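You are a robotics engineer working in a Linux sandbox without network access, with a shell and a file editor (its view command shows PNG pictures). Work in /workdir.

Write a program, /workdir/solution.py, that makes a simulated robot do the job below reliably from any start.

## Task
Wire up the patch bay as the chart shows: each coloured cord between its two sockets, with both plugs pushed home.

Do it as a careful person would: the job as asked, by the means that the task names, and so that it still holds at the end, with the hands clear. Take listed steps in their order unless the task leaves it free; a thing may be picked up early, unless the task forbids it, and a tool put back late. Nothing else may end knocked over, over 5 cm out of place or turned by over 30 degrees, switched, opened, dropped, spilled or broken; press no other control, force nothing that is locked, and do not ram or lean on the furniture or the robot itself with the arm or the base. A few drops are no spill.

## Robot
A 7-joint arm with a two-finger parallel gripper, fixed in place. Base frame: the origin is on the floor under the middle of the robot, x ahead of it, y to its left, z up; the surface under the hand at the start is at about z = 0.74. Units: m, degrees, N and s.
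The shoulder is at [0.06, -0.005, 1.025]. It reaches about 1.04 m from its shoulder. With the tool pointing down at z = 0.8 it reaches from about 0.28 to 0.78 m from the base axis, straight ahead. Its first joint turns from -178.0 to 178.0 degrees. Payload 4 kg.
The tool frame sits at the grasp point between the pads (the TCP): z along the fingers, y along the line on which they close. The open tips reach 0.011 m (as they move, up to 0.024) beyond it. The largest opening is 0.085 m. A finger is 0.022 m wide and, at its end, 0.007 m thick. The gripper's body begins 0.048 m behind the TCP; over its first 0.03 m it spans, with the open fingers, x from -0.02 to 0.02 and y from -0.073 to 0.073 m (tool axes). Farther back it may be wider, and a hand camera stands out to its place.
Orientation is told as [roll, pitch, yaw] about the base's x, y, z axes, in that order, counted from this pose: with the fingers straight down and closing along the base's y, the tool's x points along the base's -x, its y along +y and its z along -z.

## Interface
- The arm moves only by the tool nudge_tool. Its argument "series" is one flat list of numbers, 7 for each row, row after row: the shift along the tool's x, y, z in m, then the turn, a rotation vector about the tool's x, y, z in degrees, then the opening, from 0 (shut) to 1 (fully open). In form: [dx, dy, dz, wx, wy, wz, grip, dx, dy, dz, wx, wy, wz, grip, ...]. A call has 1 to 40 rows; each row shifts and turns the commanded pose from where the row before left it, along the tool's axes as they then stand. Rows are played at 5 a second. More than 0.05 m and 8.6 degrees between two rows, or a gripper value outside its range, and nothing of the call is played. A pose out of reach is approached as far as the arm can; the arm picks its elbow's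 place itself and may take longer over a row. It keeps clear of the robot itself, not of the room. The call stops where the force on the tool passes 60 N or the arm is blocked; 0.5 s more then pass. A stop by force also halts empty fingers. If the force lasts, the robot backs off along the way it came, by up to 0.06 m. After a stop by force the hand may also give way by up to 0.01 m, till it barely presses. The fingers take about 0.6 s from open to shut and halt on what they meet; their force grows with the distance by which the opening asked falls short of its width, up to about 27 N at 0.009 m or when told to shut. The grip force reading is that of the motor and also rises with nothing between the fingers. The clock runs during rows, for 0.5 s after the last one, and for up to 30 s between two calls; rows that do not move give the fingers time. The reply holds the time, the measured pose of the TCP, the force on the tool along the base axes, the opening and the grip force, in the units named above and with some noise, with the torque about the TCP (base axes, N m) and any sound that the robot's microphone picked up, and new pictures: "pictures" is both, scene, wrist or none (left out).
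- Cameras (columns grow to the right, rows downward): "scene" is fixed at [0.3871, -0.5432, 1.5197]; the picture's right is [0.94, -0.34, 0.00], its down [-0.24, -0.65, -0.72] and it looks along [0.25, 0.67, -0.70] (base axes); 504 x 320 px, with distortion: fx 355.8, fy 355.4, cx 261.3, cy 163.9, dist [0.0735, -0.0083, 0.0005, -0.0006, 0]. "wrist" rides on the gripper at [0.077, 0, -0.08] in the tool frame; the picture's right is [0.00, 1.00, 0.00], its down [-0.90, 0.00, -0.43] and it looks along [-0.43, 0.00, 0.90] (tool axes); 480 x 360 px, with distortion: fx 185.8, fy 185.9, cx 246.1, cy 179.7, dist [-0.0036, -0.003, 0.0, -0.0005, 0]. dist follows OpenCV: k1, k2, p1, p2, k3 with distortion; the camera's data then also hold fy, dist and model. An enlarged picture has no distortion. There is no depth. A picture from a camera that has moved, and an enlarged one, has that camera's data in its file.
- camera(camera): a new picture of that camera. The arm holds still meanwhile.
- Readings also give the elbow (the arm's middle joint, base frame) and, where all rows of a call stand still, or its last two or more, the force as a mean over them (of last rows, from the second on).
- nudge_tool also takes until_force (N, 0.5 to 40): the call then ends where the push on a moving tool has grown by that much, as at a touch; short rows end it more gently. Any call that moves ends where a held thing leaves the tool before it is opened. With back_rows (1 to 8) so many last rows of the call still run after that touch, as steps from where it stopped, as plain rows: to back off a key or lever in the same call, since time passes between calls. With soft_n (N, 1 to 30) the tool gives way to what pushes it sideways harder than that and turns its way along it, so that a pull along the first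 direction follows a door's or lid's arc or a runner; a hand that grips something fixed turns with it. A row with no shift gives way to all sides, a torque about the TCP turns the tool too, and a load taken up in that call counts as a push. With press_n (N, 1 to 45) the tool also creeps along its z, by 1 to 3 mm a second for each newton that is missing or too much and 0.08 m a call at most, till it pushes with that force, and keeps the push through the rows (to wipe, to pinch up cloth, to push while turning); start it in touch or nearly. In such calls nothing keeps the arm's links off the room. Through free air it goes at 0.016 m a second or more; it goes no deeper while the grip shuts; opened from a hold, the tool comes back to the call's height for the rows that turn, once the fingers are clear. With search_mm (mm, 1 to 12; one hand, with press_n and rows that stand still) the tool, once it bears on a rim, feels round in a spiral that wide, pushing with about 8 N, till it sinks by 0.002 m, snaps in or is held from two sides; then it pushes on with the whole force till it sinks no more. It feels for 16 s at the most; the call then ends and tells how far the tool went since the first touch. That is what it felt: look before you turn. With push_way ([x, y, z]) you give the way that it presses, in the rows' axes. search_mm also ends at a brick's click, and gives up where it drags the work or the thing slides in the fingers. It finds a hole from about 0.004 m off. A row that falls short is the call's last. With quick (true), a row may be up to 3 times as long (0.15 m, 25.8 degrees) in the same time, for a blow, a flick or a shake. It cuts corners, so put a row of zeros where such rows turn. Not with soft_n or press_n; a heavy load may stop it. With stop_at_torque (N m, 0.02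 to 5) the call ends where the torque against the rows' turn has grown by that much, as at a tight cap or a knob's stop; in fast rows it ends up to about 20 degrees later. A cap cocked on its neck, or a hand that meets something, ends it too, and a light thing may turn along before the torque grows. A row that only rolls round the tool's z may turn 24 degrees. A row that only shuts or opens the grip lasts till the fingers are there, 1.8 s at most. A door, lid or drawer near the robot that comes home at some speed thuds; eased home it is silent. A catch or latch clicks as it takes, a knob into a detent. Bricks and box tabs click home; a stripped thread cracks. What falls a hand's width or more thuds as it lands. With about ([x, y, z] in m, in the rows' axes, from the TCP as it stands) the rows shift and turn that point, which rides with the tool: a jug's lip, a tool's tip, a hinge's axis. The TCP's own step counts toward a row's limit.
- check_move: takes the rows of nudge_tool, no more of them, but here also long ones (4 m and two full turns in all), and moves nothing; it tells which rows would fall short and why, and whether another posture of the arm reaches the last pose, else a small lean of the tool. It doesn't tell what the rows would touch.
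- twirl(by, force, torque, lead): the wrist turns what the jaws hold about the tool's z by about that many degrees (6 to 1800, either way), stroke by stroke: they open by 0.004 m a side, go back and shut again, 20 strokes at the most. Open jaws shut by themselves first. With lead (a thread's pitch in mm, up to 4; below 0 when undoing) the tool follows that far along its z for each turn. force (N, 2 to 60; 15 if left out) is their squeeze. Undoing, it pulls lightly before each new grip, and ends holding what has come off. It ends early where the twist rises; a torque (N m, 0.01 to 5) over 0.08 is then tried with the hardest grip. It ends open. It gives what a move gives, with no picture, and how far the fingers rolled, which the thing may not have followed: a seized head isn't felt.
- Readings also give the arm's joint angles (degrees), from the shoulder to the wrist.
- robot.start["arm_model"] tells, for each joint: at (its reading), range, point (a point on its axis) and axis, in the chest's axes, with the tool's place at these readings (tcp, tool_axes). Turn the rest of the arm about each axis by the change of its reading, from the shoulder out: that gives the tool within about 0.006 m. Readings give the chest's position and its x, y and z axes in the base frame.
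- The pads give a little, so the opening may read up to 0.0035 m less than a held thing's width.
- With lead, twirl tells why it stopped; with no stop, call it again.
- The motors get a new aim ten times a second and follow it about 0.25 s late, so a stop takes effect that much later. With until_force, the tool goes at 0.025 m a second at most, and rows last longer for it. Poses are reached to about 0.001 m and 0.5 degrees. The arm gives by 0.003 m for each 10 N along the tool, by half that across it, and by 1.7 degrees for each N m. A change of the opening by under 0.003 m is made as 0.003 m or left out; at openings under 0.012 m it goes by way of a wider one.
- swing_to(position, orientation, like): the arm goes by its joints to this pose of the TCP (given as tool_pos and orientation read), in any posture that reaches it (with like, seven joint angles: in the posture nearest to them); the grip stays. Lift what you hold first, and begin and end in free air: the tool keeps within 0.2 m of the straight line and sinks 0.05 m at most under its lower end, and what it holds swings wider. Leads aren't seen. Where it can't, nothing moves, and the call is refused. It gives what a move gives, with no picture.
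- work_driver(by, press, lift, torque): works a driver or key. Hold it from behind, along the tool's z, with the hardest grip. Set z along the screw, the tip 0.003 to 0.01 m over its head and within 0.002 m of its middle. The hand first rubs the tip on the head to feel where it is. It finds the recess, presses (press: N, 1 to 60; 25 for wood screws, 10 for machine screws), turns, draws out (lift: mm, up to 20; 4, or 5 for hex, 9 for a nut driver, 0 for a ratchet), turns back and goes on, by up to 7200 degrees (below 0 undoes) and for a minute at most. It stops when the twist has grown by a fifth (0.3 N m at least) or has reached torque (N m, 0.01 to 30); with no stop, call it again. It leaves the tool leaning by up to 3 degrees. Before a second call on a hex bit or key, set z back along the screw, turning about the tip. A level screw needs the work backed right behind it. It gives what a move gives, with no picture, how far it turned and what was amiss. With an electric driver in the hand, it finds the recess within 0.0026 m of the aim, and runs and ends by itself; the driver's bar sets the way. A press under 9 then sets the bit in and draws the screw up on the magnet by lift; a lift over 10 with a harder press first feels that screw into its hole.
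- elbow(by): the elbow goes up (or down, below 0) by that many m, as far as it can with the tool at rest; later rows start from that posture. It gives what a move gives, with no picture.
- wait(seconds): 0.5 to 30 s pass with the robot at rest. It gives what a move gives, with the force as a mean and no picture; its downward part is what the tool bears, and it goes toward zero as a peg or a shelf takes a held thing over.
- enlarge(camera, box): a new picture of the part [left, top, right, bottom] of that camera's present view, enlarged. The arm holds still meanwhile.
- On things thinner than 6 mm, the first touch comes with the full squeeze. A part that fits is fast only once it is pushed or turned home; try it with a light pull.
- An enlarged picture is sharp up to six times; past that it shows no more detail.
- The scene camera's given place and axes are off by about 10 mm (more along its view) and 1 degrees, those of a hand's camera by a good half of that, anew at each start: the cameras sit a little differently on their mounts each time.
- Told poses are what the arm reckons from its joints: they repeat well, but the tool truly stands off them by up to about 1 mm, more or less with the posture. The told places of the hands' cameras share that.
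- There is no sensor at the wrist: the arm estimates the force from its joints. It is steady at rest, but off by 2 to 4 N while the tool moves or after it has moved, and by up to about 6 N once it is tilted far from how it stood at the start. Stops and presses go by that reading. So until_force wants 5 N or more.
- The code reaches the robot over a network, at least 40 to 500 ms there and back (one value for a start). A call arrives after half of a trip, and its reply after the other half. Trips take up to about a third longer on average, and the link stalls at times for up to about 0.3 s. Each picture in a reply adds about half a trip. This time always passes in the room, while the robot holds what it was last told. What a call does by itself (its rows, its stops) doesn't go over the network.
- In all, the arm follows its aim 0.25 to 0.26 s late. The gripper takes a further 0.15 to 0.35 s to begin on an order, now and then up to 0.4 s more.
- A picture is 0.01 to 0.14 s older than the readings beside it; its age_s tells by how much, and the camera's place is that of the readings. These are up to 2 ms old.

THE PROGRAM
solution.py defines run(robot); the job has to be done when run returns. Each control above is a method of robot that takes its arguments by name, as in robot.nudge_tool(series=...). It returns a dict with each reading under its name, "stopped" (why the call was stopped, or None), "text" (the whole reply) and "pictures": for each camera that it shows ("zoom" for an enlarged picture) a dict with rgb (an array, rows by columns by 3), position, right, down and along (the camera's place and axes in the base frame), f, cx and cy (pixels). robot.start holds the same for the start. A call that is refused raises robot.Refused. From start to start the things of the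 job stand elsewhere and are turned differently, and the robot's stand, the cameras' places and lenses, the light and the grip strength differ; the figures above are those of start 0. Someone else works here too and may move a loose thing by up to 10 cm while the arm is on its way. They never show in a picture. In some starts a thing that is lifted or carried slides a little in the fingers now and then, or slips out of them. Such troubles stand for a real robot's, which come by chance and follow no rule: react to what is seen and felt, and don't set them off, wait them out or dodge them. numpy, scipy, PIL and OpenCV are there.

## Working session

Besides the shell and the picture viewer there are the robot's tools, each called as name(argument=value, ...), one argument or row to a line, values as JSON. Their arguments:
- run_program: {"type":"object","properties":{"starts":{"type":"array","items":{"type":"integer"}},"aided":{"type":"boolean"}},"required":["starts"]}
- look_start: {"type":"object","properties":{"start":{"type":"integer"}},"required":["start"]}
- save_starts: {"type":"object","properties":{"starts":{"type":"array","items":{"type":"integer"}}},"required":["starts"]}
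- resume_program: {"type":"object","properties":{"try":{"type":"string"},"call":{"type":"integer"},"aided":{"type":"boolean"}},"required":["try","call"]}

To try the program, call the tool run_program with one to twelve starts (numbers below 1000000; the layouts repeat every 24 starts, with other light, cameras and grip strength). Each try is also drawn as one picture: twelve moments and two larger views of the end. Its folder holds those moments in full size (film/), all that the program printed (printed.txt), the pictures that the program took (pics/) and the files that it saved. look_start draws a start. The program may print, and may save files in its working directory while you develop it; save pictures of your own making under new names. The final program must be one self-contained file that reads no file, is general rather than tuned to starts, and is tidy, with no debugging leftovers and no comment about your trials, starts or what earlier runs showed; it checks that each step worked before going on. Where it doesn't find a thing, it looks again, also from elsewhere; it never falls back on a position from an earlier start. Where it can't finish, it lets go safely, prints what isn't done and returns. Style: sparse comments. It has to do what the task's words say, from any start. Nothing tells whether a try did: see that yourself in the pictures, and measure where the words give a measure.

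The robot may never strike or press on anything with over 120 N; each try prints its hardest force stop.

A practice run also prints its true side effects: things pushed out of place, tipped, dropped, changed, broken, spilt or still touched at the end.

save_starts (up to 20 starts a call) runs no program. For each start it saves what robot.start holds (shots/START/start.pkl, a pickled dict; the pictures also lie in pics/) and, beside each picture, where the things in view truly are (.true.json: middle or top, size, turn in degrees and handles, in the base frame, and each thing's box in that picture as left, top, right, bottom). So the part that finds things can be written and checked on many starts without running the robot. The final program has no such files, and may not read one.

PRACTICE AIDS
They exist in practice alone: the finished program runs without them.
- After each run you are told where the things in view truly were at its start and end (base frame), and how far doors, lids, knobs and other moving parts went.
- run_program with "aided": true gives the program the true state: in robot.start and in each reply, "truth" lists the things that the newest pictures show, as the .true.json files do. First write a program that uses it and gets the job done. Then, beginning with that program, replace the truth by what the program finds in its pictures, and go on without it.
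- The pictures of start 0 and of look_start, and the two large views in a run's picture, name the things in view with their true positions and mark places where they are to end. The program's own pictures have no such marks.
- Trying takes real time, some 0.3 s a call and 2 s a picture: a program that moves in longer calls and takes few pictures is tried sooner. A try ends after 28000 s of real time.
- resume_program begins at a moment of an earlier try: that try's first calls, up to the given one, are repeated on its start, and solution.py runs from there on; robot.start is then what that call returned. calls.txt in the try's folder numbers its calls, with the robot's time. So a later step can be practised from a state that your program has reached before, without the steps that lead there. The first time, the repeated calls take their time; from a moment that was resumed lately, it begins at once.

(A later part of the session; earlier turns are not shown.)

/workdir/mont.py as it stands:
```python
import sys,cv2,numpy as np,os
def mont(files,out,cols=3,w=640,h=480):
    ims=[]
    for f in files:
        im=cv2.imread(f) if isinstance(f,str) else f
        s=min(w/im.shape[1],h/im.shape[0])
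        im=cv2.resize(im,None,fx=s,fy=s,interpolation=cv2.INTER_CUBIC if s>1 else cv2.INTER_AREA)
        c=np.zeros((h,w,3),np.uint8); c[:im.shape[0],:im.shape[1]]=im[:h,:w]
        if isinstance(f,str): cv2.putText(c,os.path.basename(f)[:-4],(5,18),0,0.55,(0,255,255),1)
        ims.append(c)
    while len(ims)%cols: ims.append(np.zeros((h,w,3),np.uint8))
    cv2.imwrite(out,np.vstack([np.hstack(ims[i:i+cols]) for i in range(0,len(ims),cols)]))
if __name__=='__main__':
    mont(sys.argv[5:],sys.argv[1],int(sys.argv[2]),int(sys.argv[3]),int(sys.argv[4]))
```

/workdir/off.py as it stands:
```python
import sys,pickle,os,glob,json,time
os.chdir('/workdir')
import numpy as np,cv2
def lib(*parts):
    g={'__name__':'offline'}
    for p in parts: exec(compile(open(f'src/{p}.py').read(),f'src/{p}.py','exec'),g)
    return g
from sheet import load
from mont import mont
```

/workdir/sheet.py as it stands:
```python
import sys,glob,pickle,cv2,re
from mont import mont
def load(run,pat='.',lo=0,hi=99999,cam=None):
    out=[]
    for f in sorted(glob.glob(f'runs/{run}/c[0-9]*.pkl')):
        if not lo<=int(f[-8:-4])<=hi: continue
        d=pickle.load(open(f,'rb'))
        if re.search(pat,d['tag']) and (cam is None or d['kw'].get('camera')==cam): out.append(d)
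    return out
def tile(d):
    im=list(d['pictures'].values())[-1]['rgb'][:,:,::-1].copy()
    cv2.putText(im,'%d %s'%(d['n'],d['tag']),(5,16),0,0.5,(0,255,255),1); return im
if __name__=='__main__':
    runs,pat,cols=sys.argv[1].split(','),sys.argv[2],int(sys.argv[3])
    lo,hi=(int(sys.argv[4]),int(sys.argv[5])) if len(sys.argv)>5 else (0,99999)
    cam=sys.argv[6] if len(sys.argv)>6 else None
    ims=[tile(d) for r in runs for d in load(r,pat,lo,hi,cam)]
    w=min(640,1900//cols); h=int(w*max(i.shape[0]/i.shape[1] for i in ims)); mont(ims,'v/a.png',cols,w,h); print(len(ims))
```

View /workdir/v/a.png

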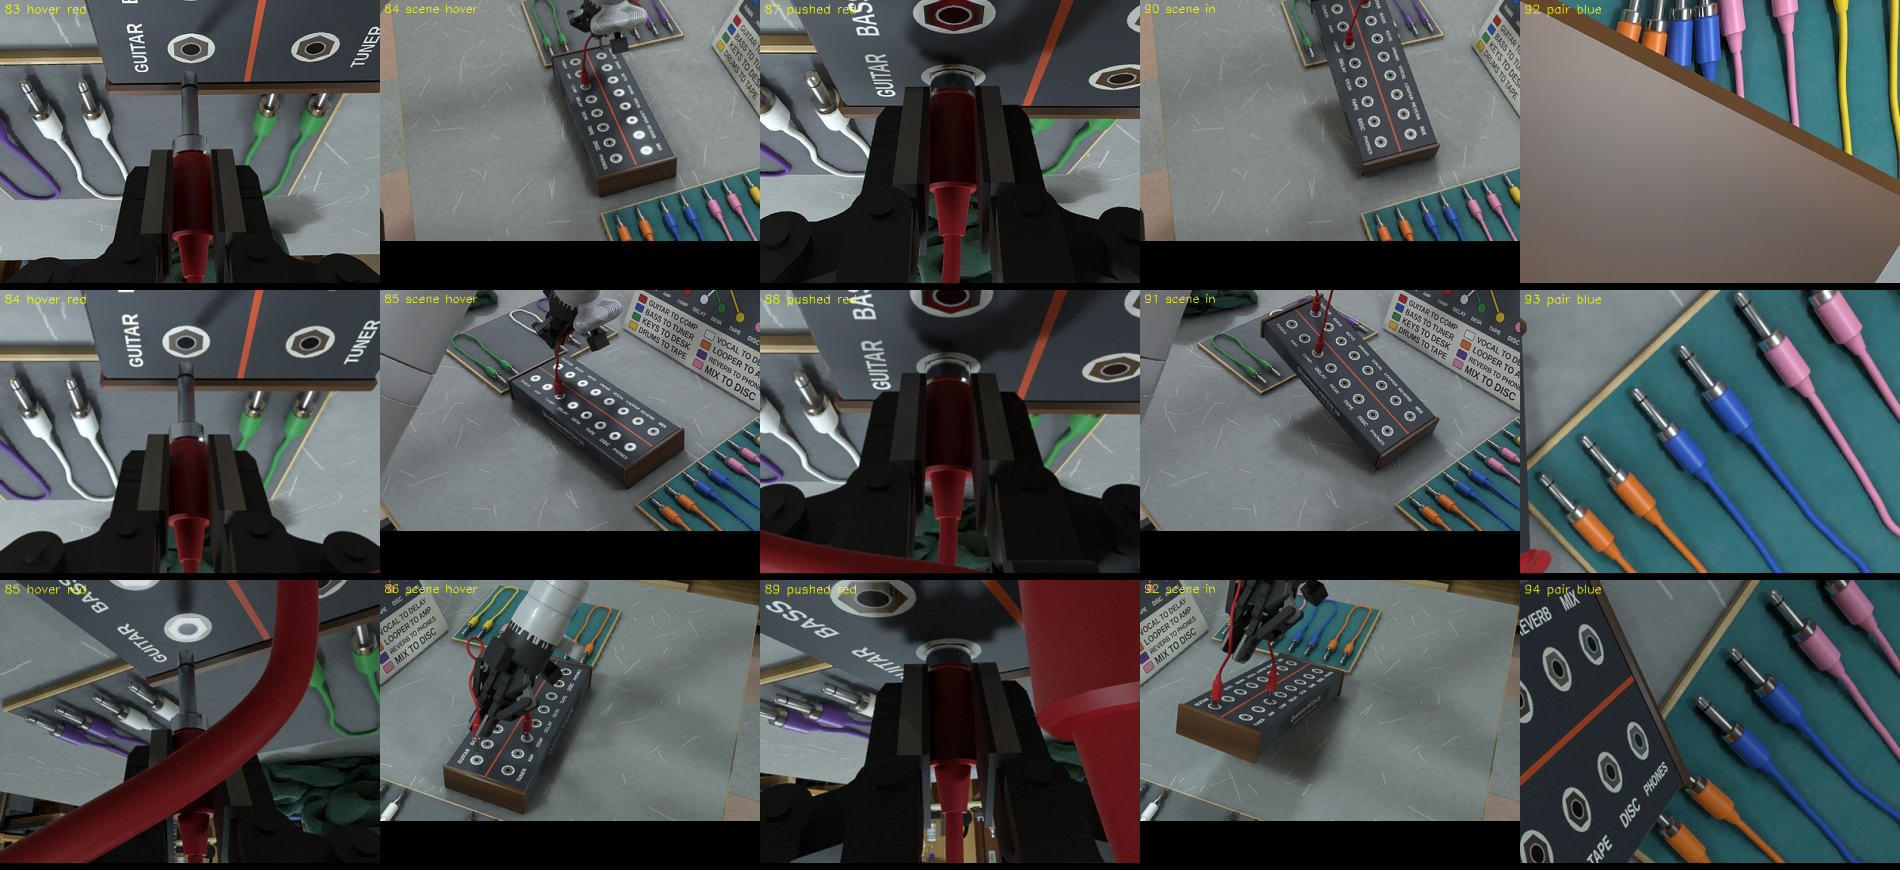

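View /workdir/v/b.png

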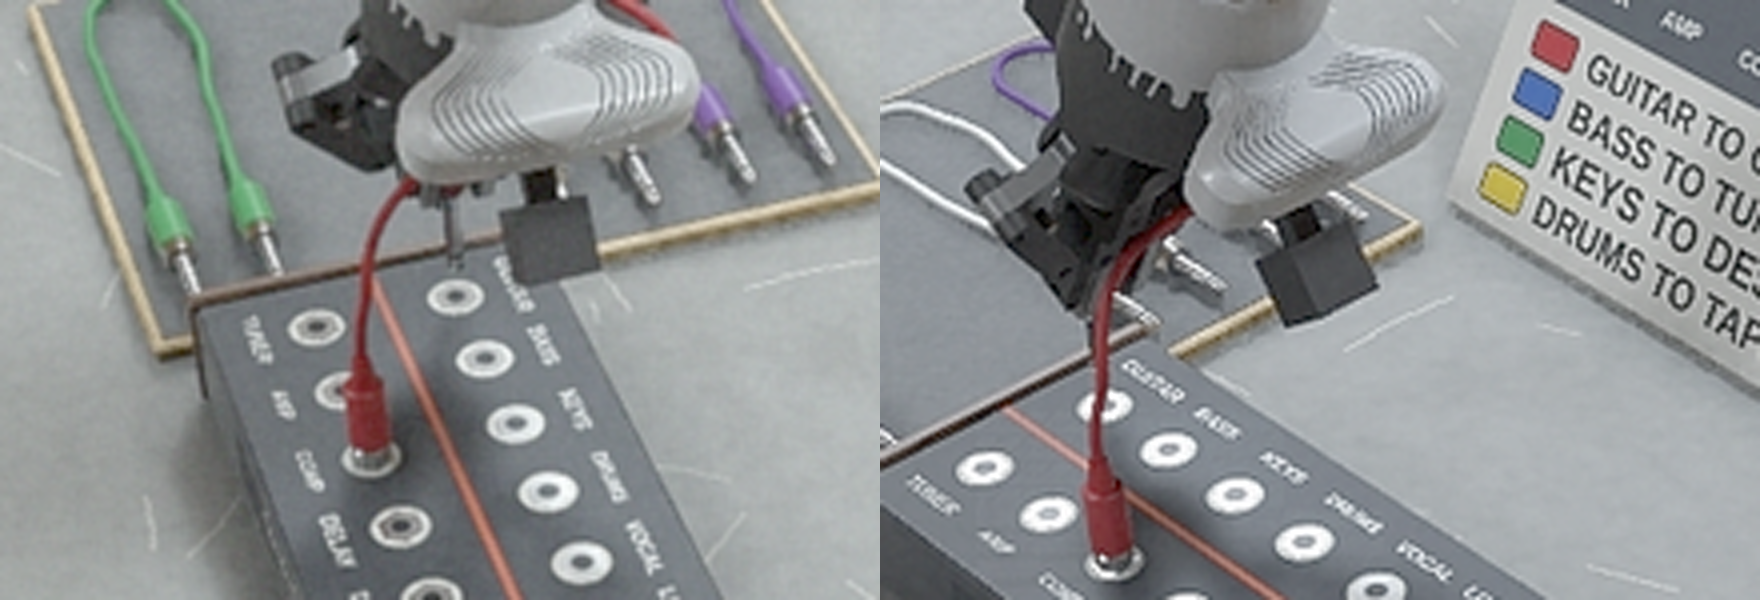

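```bash
cd /workdir && python3 - <<'E'
from off import *
from sheet import tile
D=load('008_start23','scene (hover|in|laid)')
ims=[tile(d) for d in D]+[tile(d) for d in load('008_start23','wide')[-2:]]
mont(ims,'v/a.png',4,475,330)
E
ls runs/008_start23/film | tr '\n' ' '; grep -A4 "lean -64" runs/008_start23/log.txt | cut -c1-50; grep -B3 "pushed \[-0.5" runs/008_start23/log.txt | cut -c1-330; grep -B3 "blue.*\|TROUBLE the fingers" runs/008_start23/log.txt | grep "stopped" | cut -c1-200 | tail -3
```

```text
00_0s.png 01_22s.png 02_43s.png 03_67s.png 04_92s.png 05_110s.png 06_144s.png 07_169s.png 08_213s.png 09_284s.png 10_333s.png 11_391s.png lean -64
  #150 enlarge picture hover blue
  #151 enlarge picture scene hover
  #152 nu t=234 p=[617, 107, 838] o=[0, -30, 116] 
  #153 nu t=252 p=[617, 106, 832] o=[-2, -30, 120]
  #151 enlarge picture scene hover
  #152 nu t=234 p=[617, 107, 838] o=[0, -30, 116] F=[0, -2, -2] w=0.0133 q=[-6, 57, -7, 62, -20, 77, -55] real 8/277 stopped in row 7: the force on the tool changed by as much as was asked; the commanded pose now lies on the row's line, as far along as the tool got
  #153 nu t=252 p=[617, 106, 832] o=[-2, -30, 120] F=[-2, -2, 9] w=0.0133 q=[-7, 58, -8, 62, -20, 77, -51] real 54/330 the tool went since the first touch: [-0.0003, -0.0008, -0.0014]
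pushed [-0.5 -1.4 13.6] False
  #130 nu t=198 p=[471, 13, 776] o=[0, 40, 91] F=[0, 0, 1] w=0.0269 q=[32, 50, 7, 105, 40, 52, -148] real 2/214 stopped in row 5: the force on the tool changed by as much as was asked; the commanded p
  #152 nu t=234 p=[617, 107, 838] o=[0, -30, 116] F=[0, -2, -2] w=0.0133 q=[-6, 57, -7, 62, -20, 77, -55] real 8/277 stopped in row 7: the force on the tool changed by as much as was asked; the comman
  #165 nu t=272 p=[521, 285, 774] o=[0, -12, -87] F=[-1, -2, 2] w=0.0272 q=[25, 56, -24, 76, 33, 62, 34] real 2/353 stopped in row 5: the force on the tool changed by as much as was asked; the command
```

View /workdir/v/a.png

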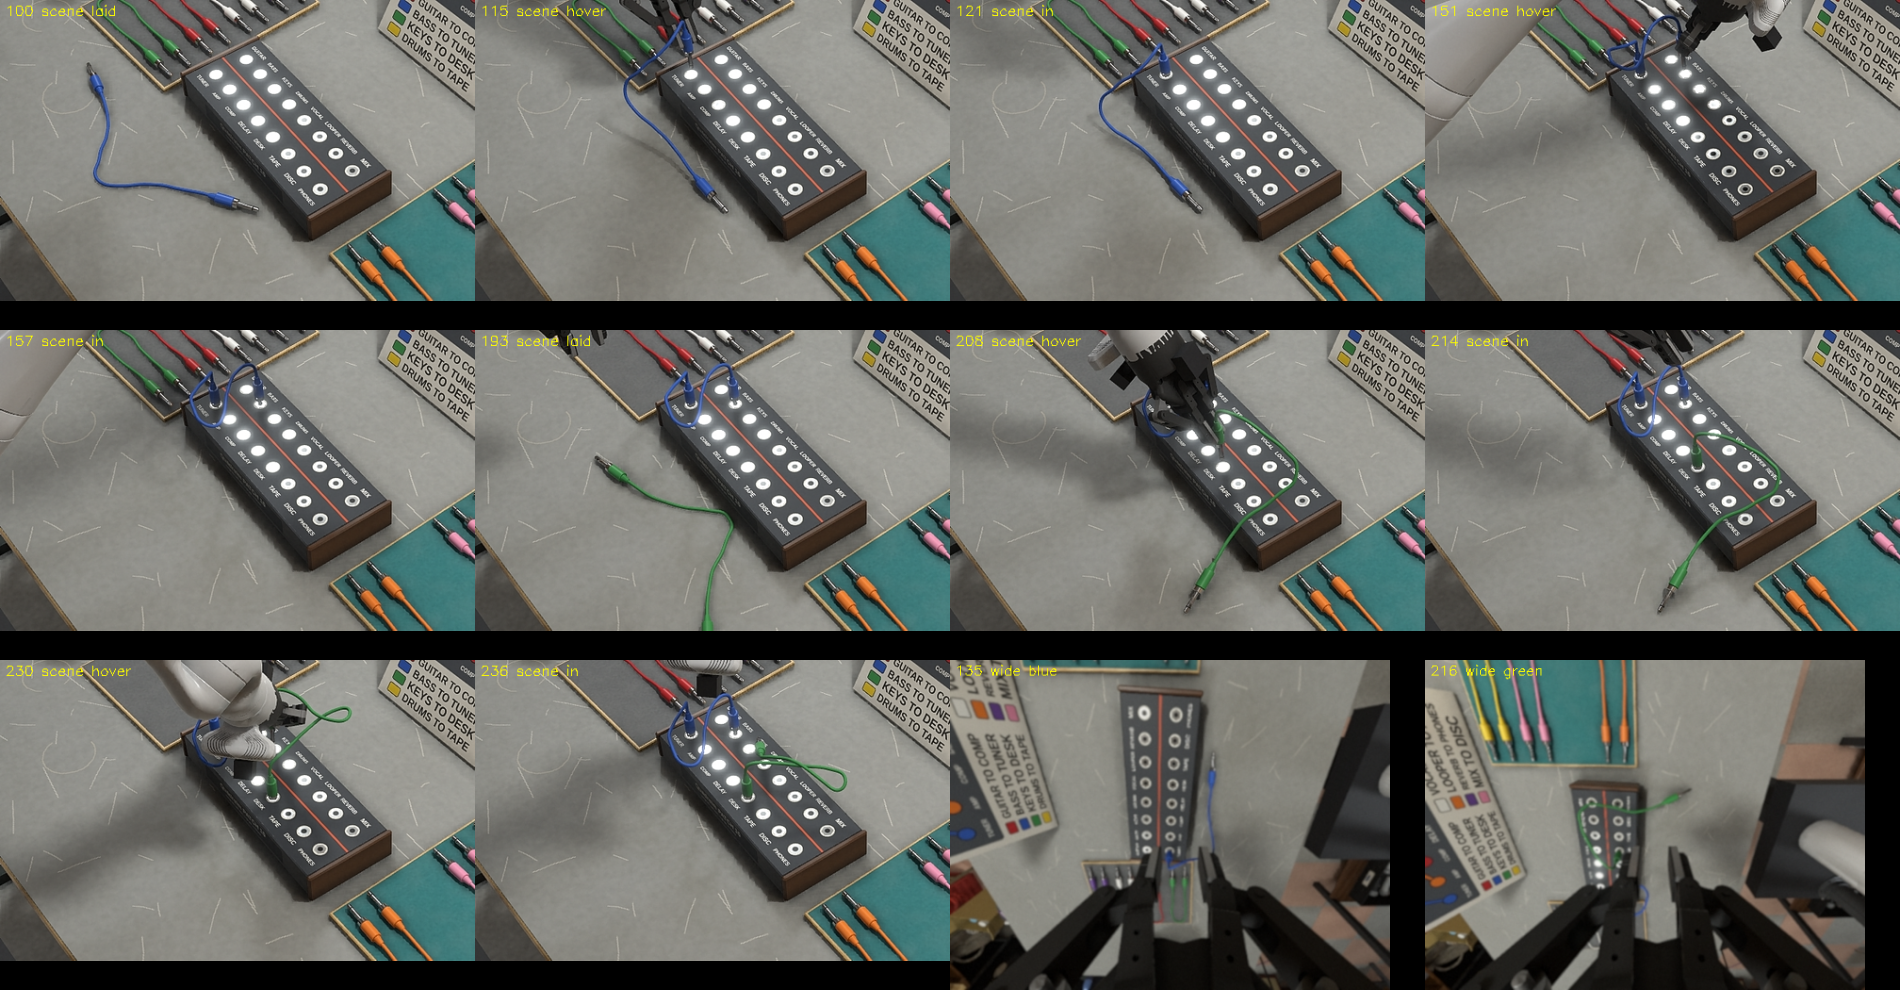

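```bash
cd /workdir && cat build.sh && wc -l src/*.py && cat src/a_core.py
```

```text
#!/bin/sh
cd /workdir && cat src/a_core.py src/b_bay.py src/c_sight.py src/d_plan.py src/dev.py src/e_job.py > solution.py && python3 -m py_compile solution.py && rm -rf __pycache__
  376 src/a_core.py
  116 src/b_bay.py
  215 src/c_sight.py
  271 src/d_plan.py
   61 src/dev.py
   31 src/e1.py
   81 src/e2.py
  290 src/e_job.py
   62 src/x_base.py
 1503 total
"""Wire up a patch bay as its chart shows, cord by cord."""
from collections import namedtuple
from functools import partial
from itertools import islice, product

import cv2
import numpy as np
from scipy.ndimage import map_coordinates
from scipy.optimize import least_squares, linear_sum_assignment
from scipy.spatial.transform import Rotation

EX, EY, UP = np.eye(3)
DOWN = np.diag([-1.0, 1.0, -1.0])

# Sizes of the parts, in metres.
PITCH, ROW_GAP = 0.038, 0.052
BAY_HALF = np.array([0.059, 0.160])
BAY_HEIGHT, NUT_HEIGHT = 0.045, 0.002
MAT_HEIGHT = 0.009
BARREL, SHAFT = 0.0073, 0.0032
TO_TIP, TO_COLLAR, BARREL_END, TO_CORD = 0.0495, 0.0195, 0.0135, -0.0245
PAD_END, PAD_START, PAD_HALF = 0.0237, -0.014, 0.011
FULL_OPEN = 0.0853
CAMERA_AT = np.array([0.077, 0.0, -0.08])
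TABLE = 0.74
HIGH = TABLE + 0.27


class Trouble(Exception):
    pass


# ---------------------------------------------------------------- geometry

def norm(v):
    return float(np.linalg.norm(v))


def unit(v):
    v = np.asarray(v, float)
    return v / np.maximum(np.linalg.norm(v, axis=-1, keepdims=True), 1e-12)


def flat(v):
    return np.array([v[0], v[1], 0.0])


def heading(deg):
    return np.array([np.cos(np.radians(deg)), np.sin(np.radians(deg)), 0.0])


def bearing(v):
    return float(np.degrees(np.arctan2(v[1], v[0])))


def wrap(deg):
    return (deg + 180.0) % 360.0 - 180.0


def angle(a, b):
    return float(np.degrees(np.arccos(np.clip(unit(a) @ unit(b), -1, 1))))


def exp_rot(vec):
    return cv2.Rodrigues(np.asarray(vec, float))[0]


def log_rot(R):
    return Rotation.from_matrix(R).as_rotvec()


def turn(axis, deg):
    return exp_rot(unit(axis) * np.radians(deg))


def from_rpy(rpy):
    return Rotation.from_euler('xyz', rpy, degrees=True).as_matrix() @ DOWN


def to_rpy(R):
    return Rotation.from_matrix(R @ DOWN).as_euler('xyz', degrees=True)


def floats(v):
    return [float(x) for x in v]


def blend(R0, R1, yaw, share):
    """Part of the way from one orientation to another, turning by `yaw` about the vertical."""
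    return turn(UP, yaw * share) @ exp_rot(share * log_rot(turn(UP, -yaw) @ R1 @ R0.T)) @ R0


def strain(room):
    return 0.1 * max(0.0, 14 - room)


# ---------------------------------------------------------------- arm, camera and hand

Way = namedtuple('Way', 'cost swing poses end')


class Arm:
    """Model of the arm: which poses it reaches, and how it follows a path."""

    def __init__(self, start):
        model = start['arm_model']
        chest = np.array(start['chest position'])
        self.at = np.radians(model['at'])
        self.limit = np.radians(model['range'])
        self.axes = unit(model['axis'])
        self.points = np.array(model['point']) + chest
        self.tcp = np.array(model['tcp']) + chest
        self.tool = Rotation.from_matrix(np.array(model['tool_axes']).T).as_matrix()
        tcp, self.upright, _, points = self.forward(np.zeros(7))
        self.shoulder = points[1]
        self.upper, self.fore, self.last = np.diff([*points[[1, 3, 5], 2], tcp[2]])

    def forward(self, q):
        R, t, axes, points = np.eye(3), np.zeros(3), np.empty((7, 3)), np.empty((7, 3))
        for i in range(7):
            axes[i], points[i] = R @ self.axes[i], R @ self.points[i] + t
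            R = R @ exp_rot(self.axes[i] * (q[i] - self.at[i]))
            t = points[i] - R @ self.points[i]
        return R @ self.tcp + t, R @ self.tool, axes, points

    def postures(self, p, R):
        """Near solutions for n poses: joints (n, m, 7) and their room in degrees (n, m)."""
        p, R = np.reshape(p, (-1, 1, 3)), np.reshape(R, (-1, 1, 3, 3))
        swivel = np.radians(np.arange(-60, 61, 15))[None, :, None]
        span = p - self.last * R[..., 2] - self.shoulder
        d = np.linalg.norm(span, axis=-1, keepdims=True)
        e = span / d
        side = unit(np.cross(UP, e))
        lift = np.arccos(np.clip((d * d + self.upper ** 2 - self.fore ** 2) / (2 * d * self.upper), -1, 1))
        u = e * np.cos(lift) + np.sin(lift) * (np.cos(swivel) * np.cross(e, side) + np.sin(swivel) * side)
        f = unit(span - self.upper * u)
        q1, q2 = np.arctan2(u[..., 1], u[..., 0]), np.arccos(u[..., 2])
        y2 = unit(np.cross(UP, u))
        x2 = np.cross(y2, u)
        q3 = -np.arctan2((f * y2).sum(-1), (f * x2).sum(-1) + 1e-9)
        q4 = np.arccos(np.clip((f * u).sum(-1), -1, 1))
        y4 = np.sin(q3)[..., None] * x2 + np.cos(q3)[..., None] * y2
        W = np.stack([np.cross(y4, f), y4, f], -2) @ R @ self.upright.T
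        q6 = np.arccos(np.clip(W[..., 2, 2], -1, 1))
        sets = [np.stack([q1, q2, q3, q4, -np.arctan2(s * W[..., 1, 2], s * W[..., 0, 2]), s * q6,
                          -np.arctan2(s * W[..., 2, 1], -s * W[..., 2, 0])], -1) for s in (1, -1)]
        q = np.concatenate(sets, 1)
        return q, self.room(q)

    def room(self, q):
        gap = np.degrees(np.minimum(q - self.limit[:, 0], self.limit[:, 1] - q))
        gap[..., 3] = np.minimum(gap[..., 3], (np.degrees(q[..., 3]) - 12) * 0.6)
        gap[..., 1] = np.minimum(gap[..., 1], 98 - np.abs(np.degrees(q[..., 1])))
        return gap.min(-1)

    def follow(self, q, path):
        """Joints at the end of a path of poses, and the least room on the way."""
        least = 90.0
        p0, R0 = self.forward(q)[:2]
        for p1, R1 in path:
            spin = log_rot(R1 @ R0.T)
            n = int(max(1, norm(p1 - p0) / 0.03, norm(spin) / 0.1))
            for k in [*range(1, n + 1), n]:
                q, agility = self.step(q, p0 + (p1 - p0) * k / n, exp_rot(spin * k / n) @ R0)
                least = min(least, float(self.room(q)), 100 * agility - 7)
                if least < -3:
                    return q, -90.0
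            p0, R0 = p1, R1
        return q, least if norm(self.forward(q)[0] - p0) < 0.004 else -90.0

    def step(self, q, p, R):
        """The least joint motion towards a pose, and how far the posture is from a singular one."""
        here, tool, axes, points = self.forward(q)
        miss = np.r_[3 * (p - here - self.last * (R[:, 2] - tool[:, 2])), cv2.Rodrigues(R @ tool.T)[0].ravel()]
        J = np.vstack([3 * np.cross(axes, here - self.last * tool[:, 2] - points).T, axes.T])
        gains, modes = np.linalg.eigh(J @ J.T)
        return q + J.T @ (modes @ (miss @ modes / (gains + 1e-4))), np.sqrt(max(gains[0], 0))

    def settle(self, q, p, R):
        for _ in range(4):
            q = self.step(q, p, R)[0]
        return q

    def comfortable(self, p, R):
        """The pose, shifted level until the wrist is neither too far from the shoulder nor too near."""
        span = p - self.last * R[:, 2] - self.shoulder
        out = norm(span[:2])
        least, most = np.sqrt(np.maximum(np.array([0.33, 0.69]) ** 2 - span[2] ** 2, 0))
        return p + flat(span) / out * (np.clip(out, max(least, 0.22), most) - out), R

    def ways_from(self, q, path):
        """Ways along a path whose first pose is high up, without leaving the present posture."""
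        p0, R0 = self.forward(q)[:2]
        p1, R1 = path[0]
        lead = [self.comfortable(np.array([*p0[:2], HIGH]), R0)] if p0[2] < HIGH - 0.02 else []
        p0 = lead[-1][0] if lead else p0
        x, y, z, w = Rotation.from_matrix(R1 @ R0.T).as_quat()
        short = wrap(2 * np.degrees(np.arctan2(z, w)))
        for yaw in (short, short - np.copysign(360, short)):
            n = int(abs(yaw) / 40) + 2
            poses = lead + [self.comfortable(p0 + (p1 - p0) * k / n, blend(R0, R1, yaw, k / n)) for k in range(1, n)]
            end, room = self.follow(q, poses + path) if abs(yaw) < 290 else (q, -90)
            if room > 3:
                yield Way(abs(yaw) / 300 + strain(room), None, poses + path, end)

    def fresh_ways(self, path, free_air):
        """Ways along a path that begin with a swing in free air, in postures that suit its end."""
        poses = [self.comfortable(free_air, path[0][1])] + path
        qs, rooms = self.postures(*path[-1])
        merit = np.minimum(rooms[0], 25) - 5 * np.abs(qs[0, :, 2])
        for k in np.argsort(-merit)[:5]:
            if rooms[0, k] > 3:
                end = self.settle(qs[0, k], *path[-1])
                first, room = self.follow(end, poses[::-1])
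                if room > 3:
                    yield Way(1.2 + strain(room) + 0.2 * abs(end[2]), first, poses, end)


class View:
    """A picture with its camera; `mount` corrects the told place and axes."""

    def __init__(self, picture, mount=np.zeros(6)):
        self.rgb = np.ascontiguousarray(picture['rgb'])
        self.height, self.width = self.rgb.shape[:2]
        self.f = np.array([picture['f'], picture.get('fy', picture['f'])])
        self.c = np.array([picture['cx'], picture['cy']])
        self.dist = np.array(picture.get('dist', np.zeros(5)), float)
        axes = np.column_stack([picture['right'], picture['down'], picture['along']])
        self.told = np.array(picture['position'], float), Rotation.from_matrix(axes).as_matrix()
        self.correct(mount)

    def correct(self, mount):
        self.origin = self.told[0] + self.told[1] @ mount[:3]
        self.axes = self.told[1] @ exp_rot(mount[3:])

    def depth(self, points):
        return (points - self.origin) @ self.axes[:, 2]

    def bend(self, xy):
        k1, k2, p1, p2, k3 = self.dist
        x, y = xy[..., 0], xy[..., 1]
        r2 = np.minimum(x * x + y * y, 4.0)
        gain = 1 + r2 * (k1 + r2 * (k2 + r2 * k3))
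        return np.stack([x * gain + 2 * p1 * x * y + p2 * (r2 + 2 * x * x),
                         y * gain + p1 * (r2 + 2 * y * y) + 2 * p2 * x * y], -1)

    def project(self, points):
        q = (points - self.origin) @ self.axes
        xy = q[..., :2] / np.maximum(q[..., 2:], 1e-3)
        return (self.bend(xy) if self.dist.any() else xy) * self.f + self.c

    def rays(self, uv):
        seen = xy = (np.asarray(uv, float) - self.c) / self.f
        for _ in range(4):
            xy = xy + seen - self.bend(xy)
        return unit(np.concatenate([xy, np.ones_like(xy[..., :1])], -1) @ self.axes.T)

    def on_level(self, uv, z):
        d = self.rays(uv)
        return self.origin + d * ((z - self.origin[2]) / np.minimum(d[..., 2:], -1e-3))

    def shows(self, uv, margin=0):
        return ((uv >= margin) & (uv <= [self.width - 1 - margin, self.height - 1 - margin])).all(-1)

    def sample(self, image, uv):
        at = [uv[..., 1], uv[..., 0]]
        if image.ndim == 2:
            return map_coordinates(image, at, order=1, mode='nearest')
        return np.stack([map_coordinates(image[..., k], at, order=1, mode='nearest')
                         for k in range(image.shape[2])], -1)


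class Hand:
    """Moves the tool along poses given in the base frame, and takes pictures."""

    def __init__(self, robot):
        self.robot = robot
        self.arm = Arm(robot.start)
        self.mount = np.zeros(6)
        self.lens = robot.start['pictures']['wrist']
        self.opening = FULL_OPEN
        self.take(robot.start, True)

    def take(self, reply, reset=False):
        self.reply = reply
        self.p, self.R = np.array(reply['tool_pos']), from_rpy(reply['orientation'])
        self.q = np.radians(reply['joint angles'])
        self.width = reply['gripper_width']
        self.force = np.array(reply.get('mean force', reply['wrist_force']))
        if reset or reply['stopped'] or not self.near(*self.aim, 0.006, 3):
            self.aim = self.p, self.R

    def near(self, p, R, shift=0.004, deg=2.5):
        return norm(self.p - p) < shift and np.degrees(norm(log_rot(self.R.T @ R))) < deg

    def play(self, rows, **options):
        grip = float(np.clip(self.opening / FULL_OPEN, 0, 1))
        series = [x for row in rows for x in (*floats(row), grip)]
        options.setdefault('pictures', 'none')
        self.take(self.robot.nudge_tool(series=series, **options), 'press_n' in options)
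        return self.reply

    def move(self, path, speed=0.24, spin=42.0, rest=0, **options):
        """Follow a list of poses; tells whether the last one was reached."""
        rows, poses = [], []
        p0, R0 = self.aim
        for p1, R1 in path:
            vec = log_rot(R0.T @ R1)
            n = int(np.ceil(max(norm(p1 - p0) * 5 / speed, np.degrees(norm(vec)) * 5 / spin, 1e-6)))
            for k in range(n):
                rows.append([*(p1 - p0) / n @ R0 @ exp_rot(vec * k / n), *np.degrees(vec / n)])
                poses.append((p0 + (p1 - p0) * (k + 1) / n, R0 @ exp_rot(vec * (k + 1) / n)))
            p0, R0 = p1, R1
        rows += [np.zeros(6)] * rest
        poses += [(p0, R0)] * rest
        if not rest and len(rows) == len(path) and not np.any(np.abs(rows) > 1e-4):
            return True
        for i in range(0, len(rows), 40):
            self.aim = goal = poses[i:i + 40][-1]
            last = i + 40 >= len(rows)
            self.play(rows[i:i + 40], **(options if last else {**options, 'pictures': 'none'}))
            if self.reply['stopped'] or not self.near(*goal, 0.006, 3):
                return False
        return True

    def grip(self, opening):
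        self.opening = opening
        self.play([np.zeros(6)])

    def swing(self, p, R, q):
        try:
            reply = self.robot.swing_to(position=floats(p), orientation=floats(to_rpy(R)),
                                        like=floats(np.degrees(q)))
        except self.robot.Refused:
            return False
        self.aim = p, R
        self.take(reply)
        return self.near(p, R)

    def go(self, way, **options):
        if way.swing is not None:
            if self.p[2] < HIGH - 0.02:
                self.move([self.arm.comfortable(np.array([*self.p[:2], HIGH]), self.R)])
            self.move([self.arm.comfortable(way.poses[0][0], self.aim[1])])
            if not self.swing(*way.poses[0], way.swing):
                return False
        return self.move(way.poses, **options)

    def view(self):
        return View(self.robot.camera(camera='wrist')['pictures']['wrist'], self.mount)

    def blind_view(self, p=None, R=None):
        """The hand camera at a pose of the tool, without a picture."""
        p, R = (self.p, self.R) if p is None else (p, R)
        start = self.robot.start
        p0, R0 = np.array(start['tool_pos']), from_rpy(start['orientation'])
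        M = R @ R0.T
        moved = {key: M @ self.lens[key] for key in ('right', 'down', 'along')}
        return View({**self.lens, **moved, 'position': p + M @ (self.lens['position'] - p0)}, self.mount)

    def zoom(self, point, half):
        """An enlarged picture that shows `half` metres above and below a point."""
        eye = self.blind_view()
        size = np.array([eye.width, eye.height])
        h = np.clip(half * eye.f[0] / max(eye.depth(point), 0.05), eye.height / 12, eye.height / 2)
        reach = size * h / eye.height
        centre = np.clip(eye.project(point), reach, size - reach)
        box = [int(round(x)) for x in (*(centre - reach), *(centre + reach))]
        return View(self.robot.enlarge(camera='wrist', box=box)['pictures']['zoom'], self.mount)


def eye_pose(target, distance, R, off=0.0):
    """The TCP's place that puts `target` before the hand camera, `off` degrees above its axis."""
    tilt = np.radians(25.4 - off)
    return target - R @ (CAMERA_AT + distance * np.array([-np.sin(tilt), 0.0, np.cos(tilt)]))
```

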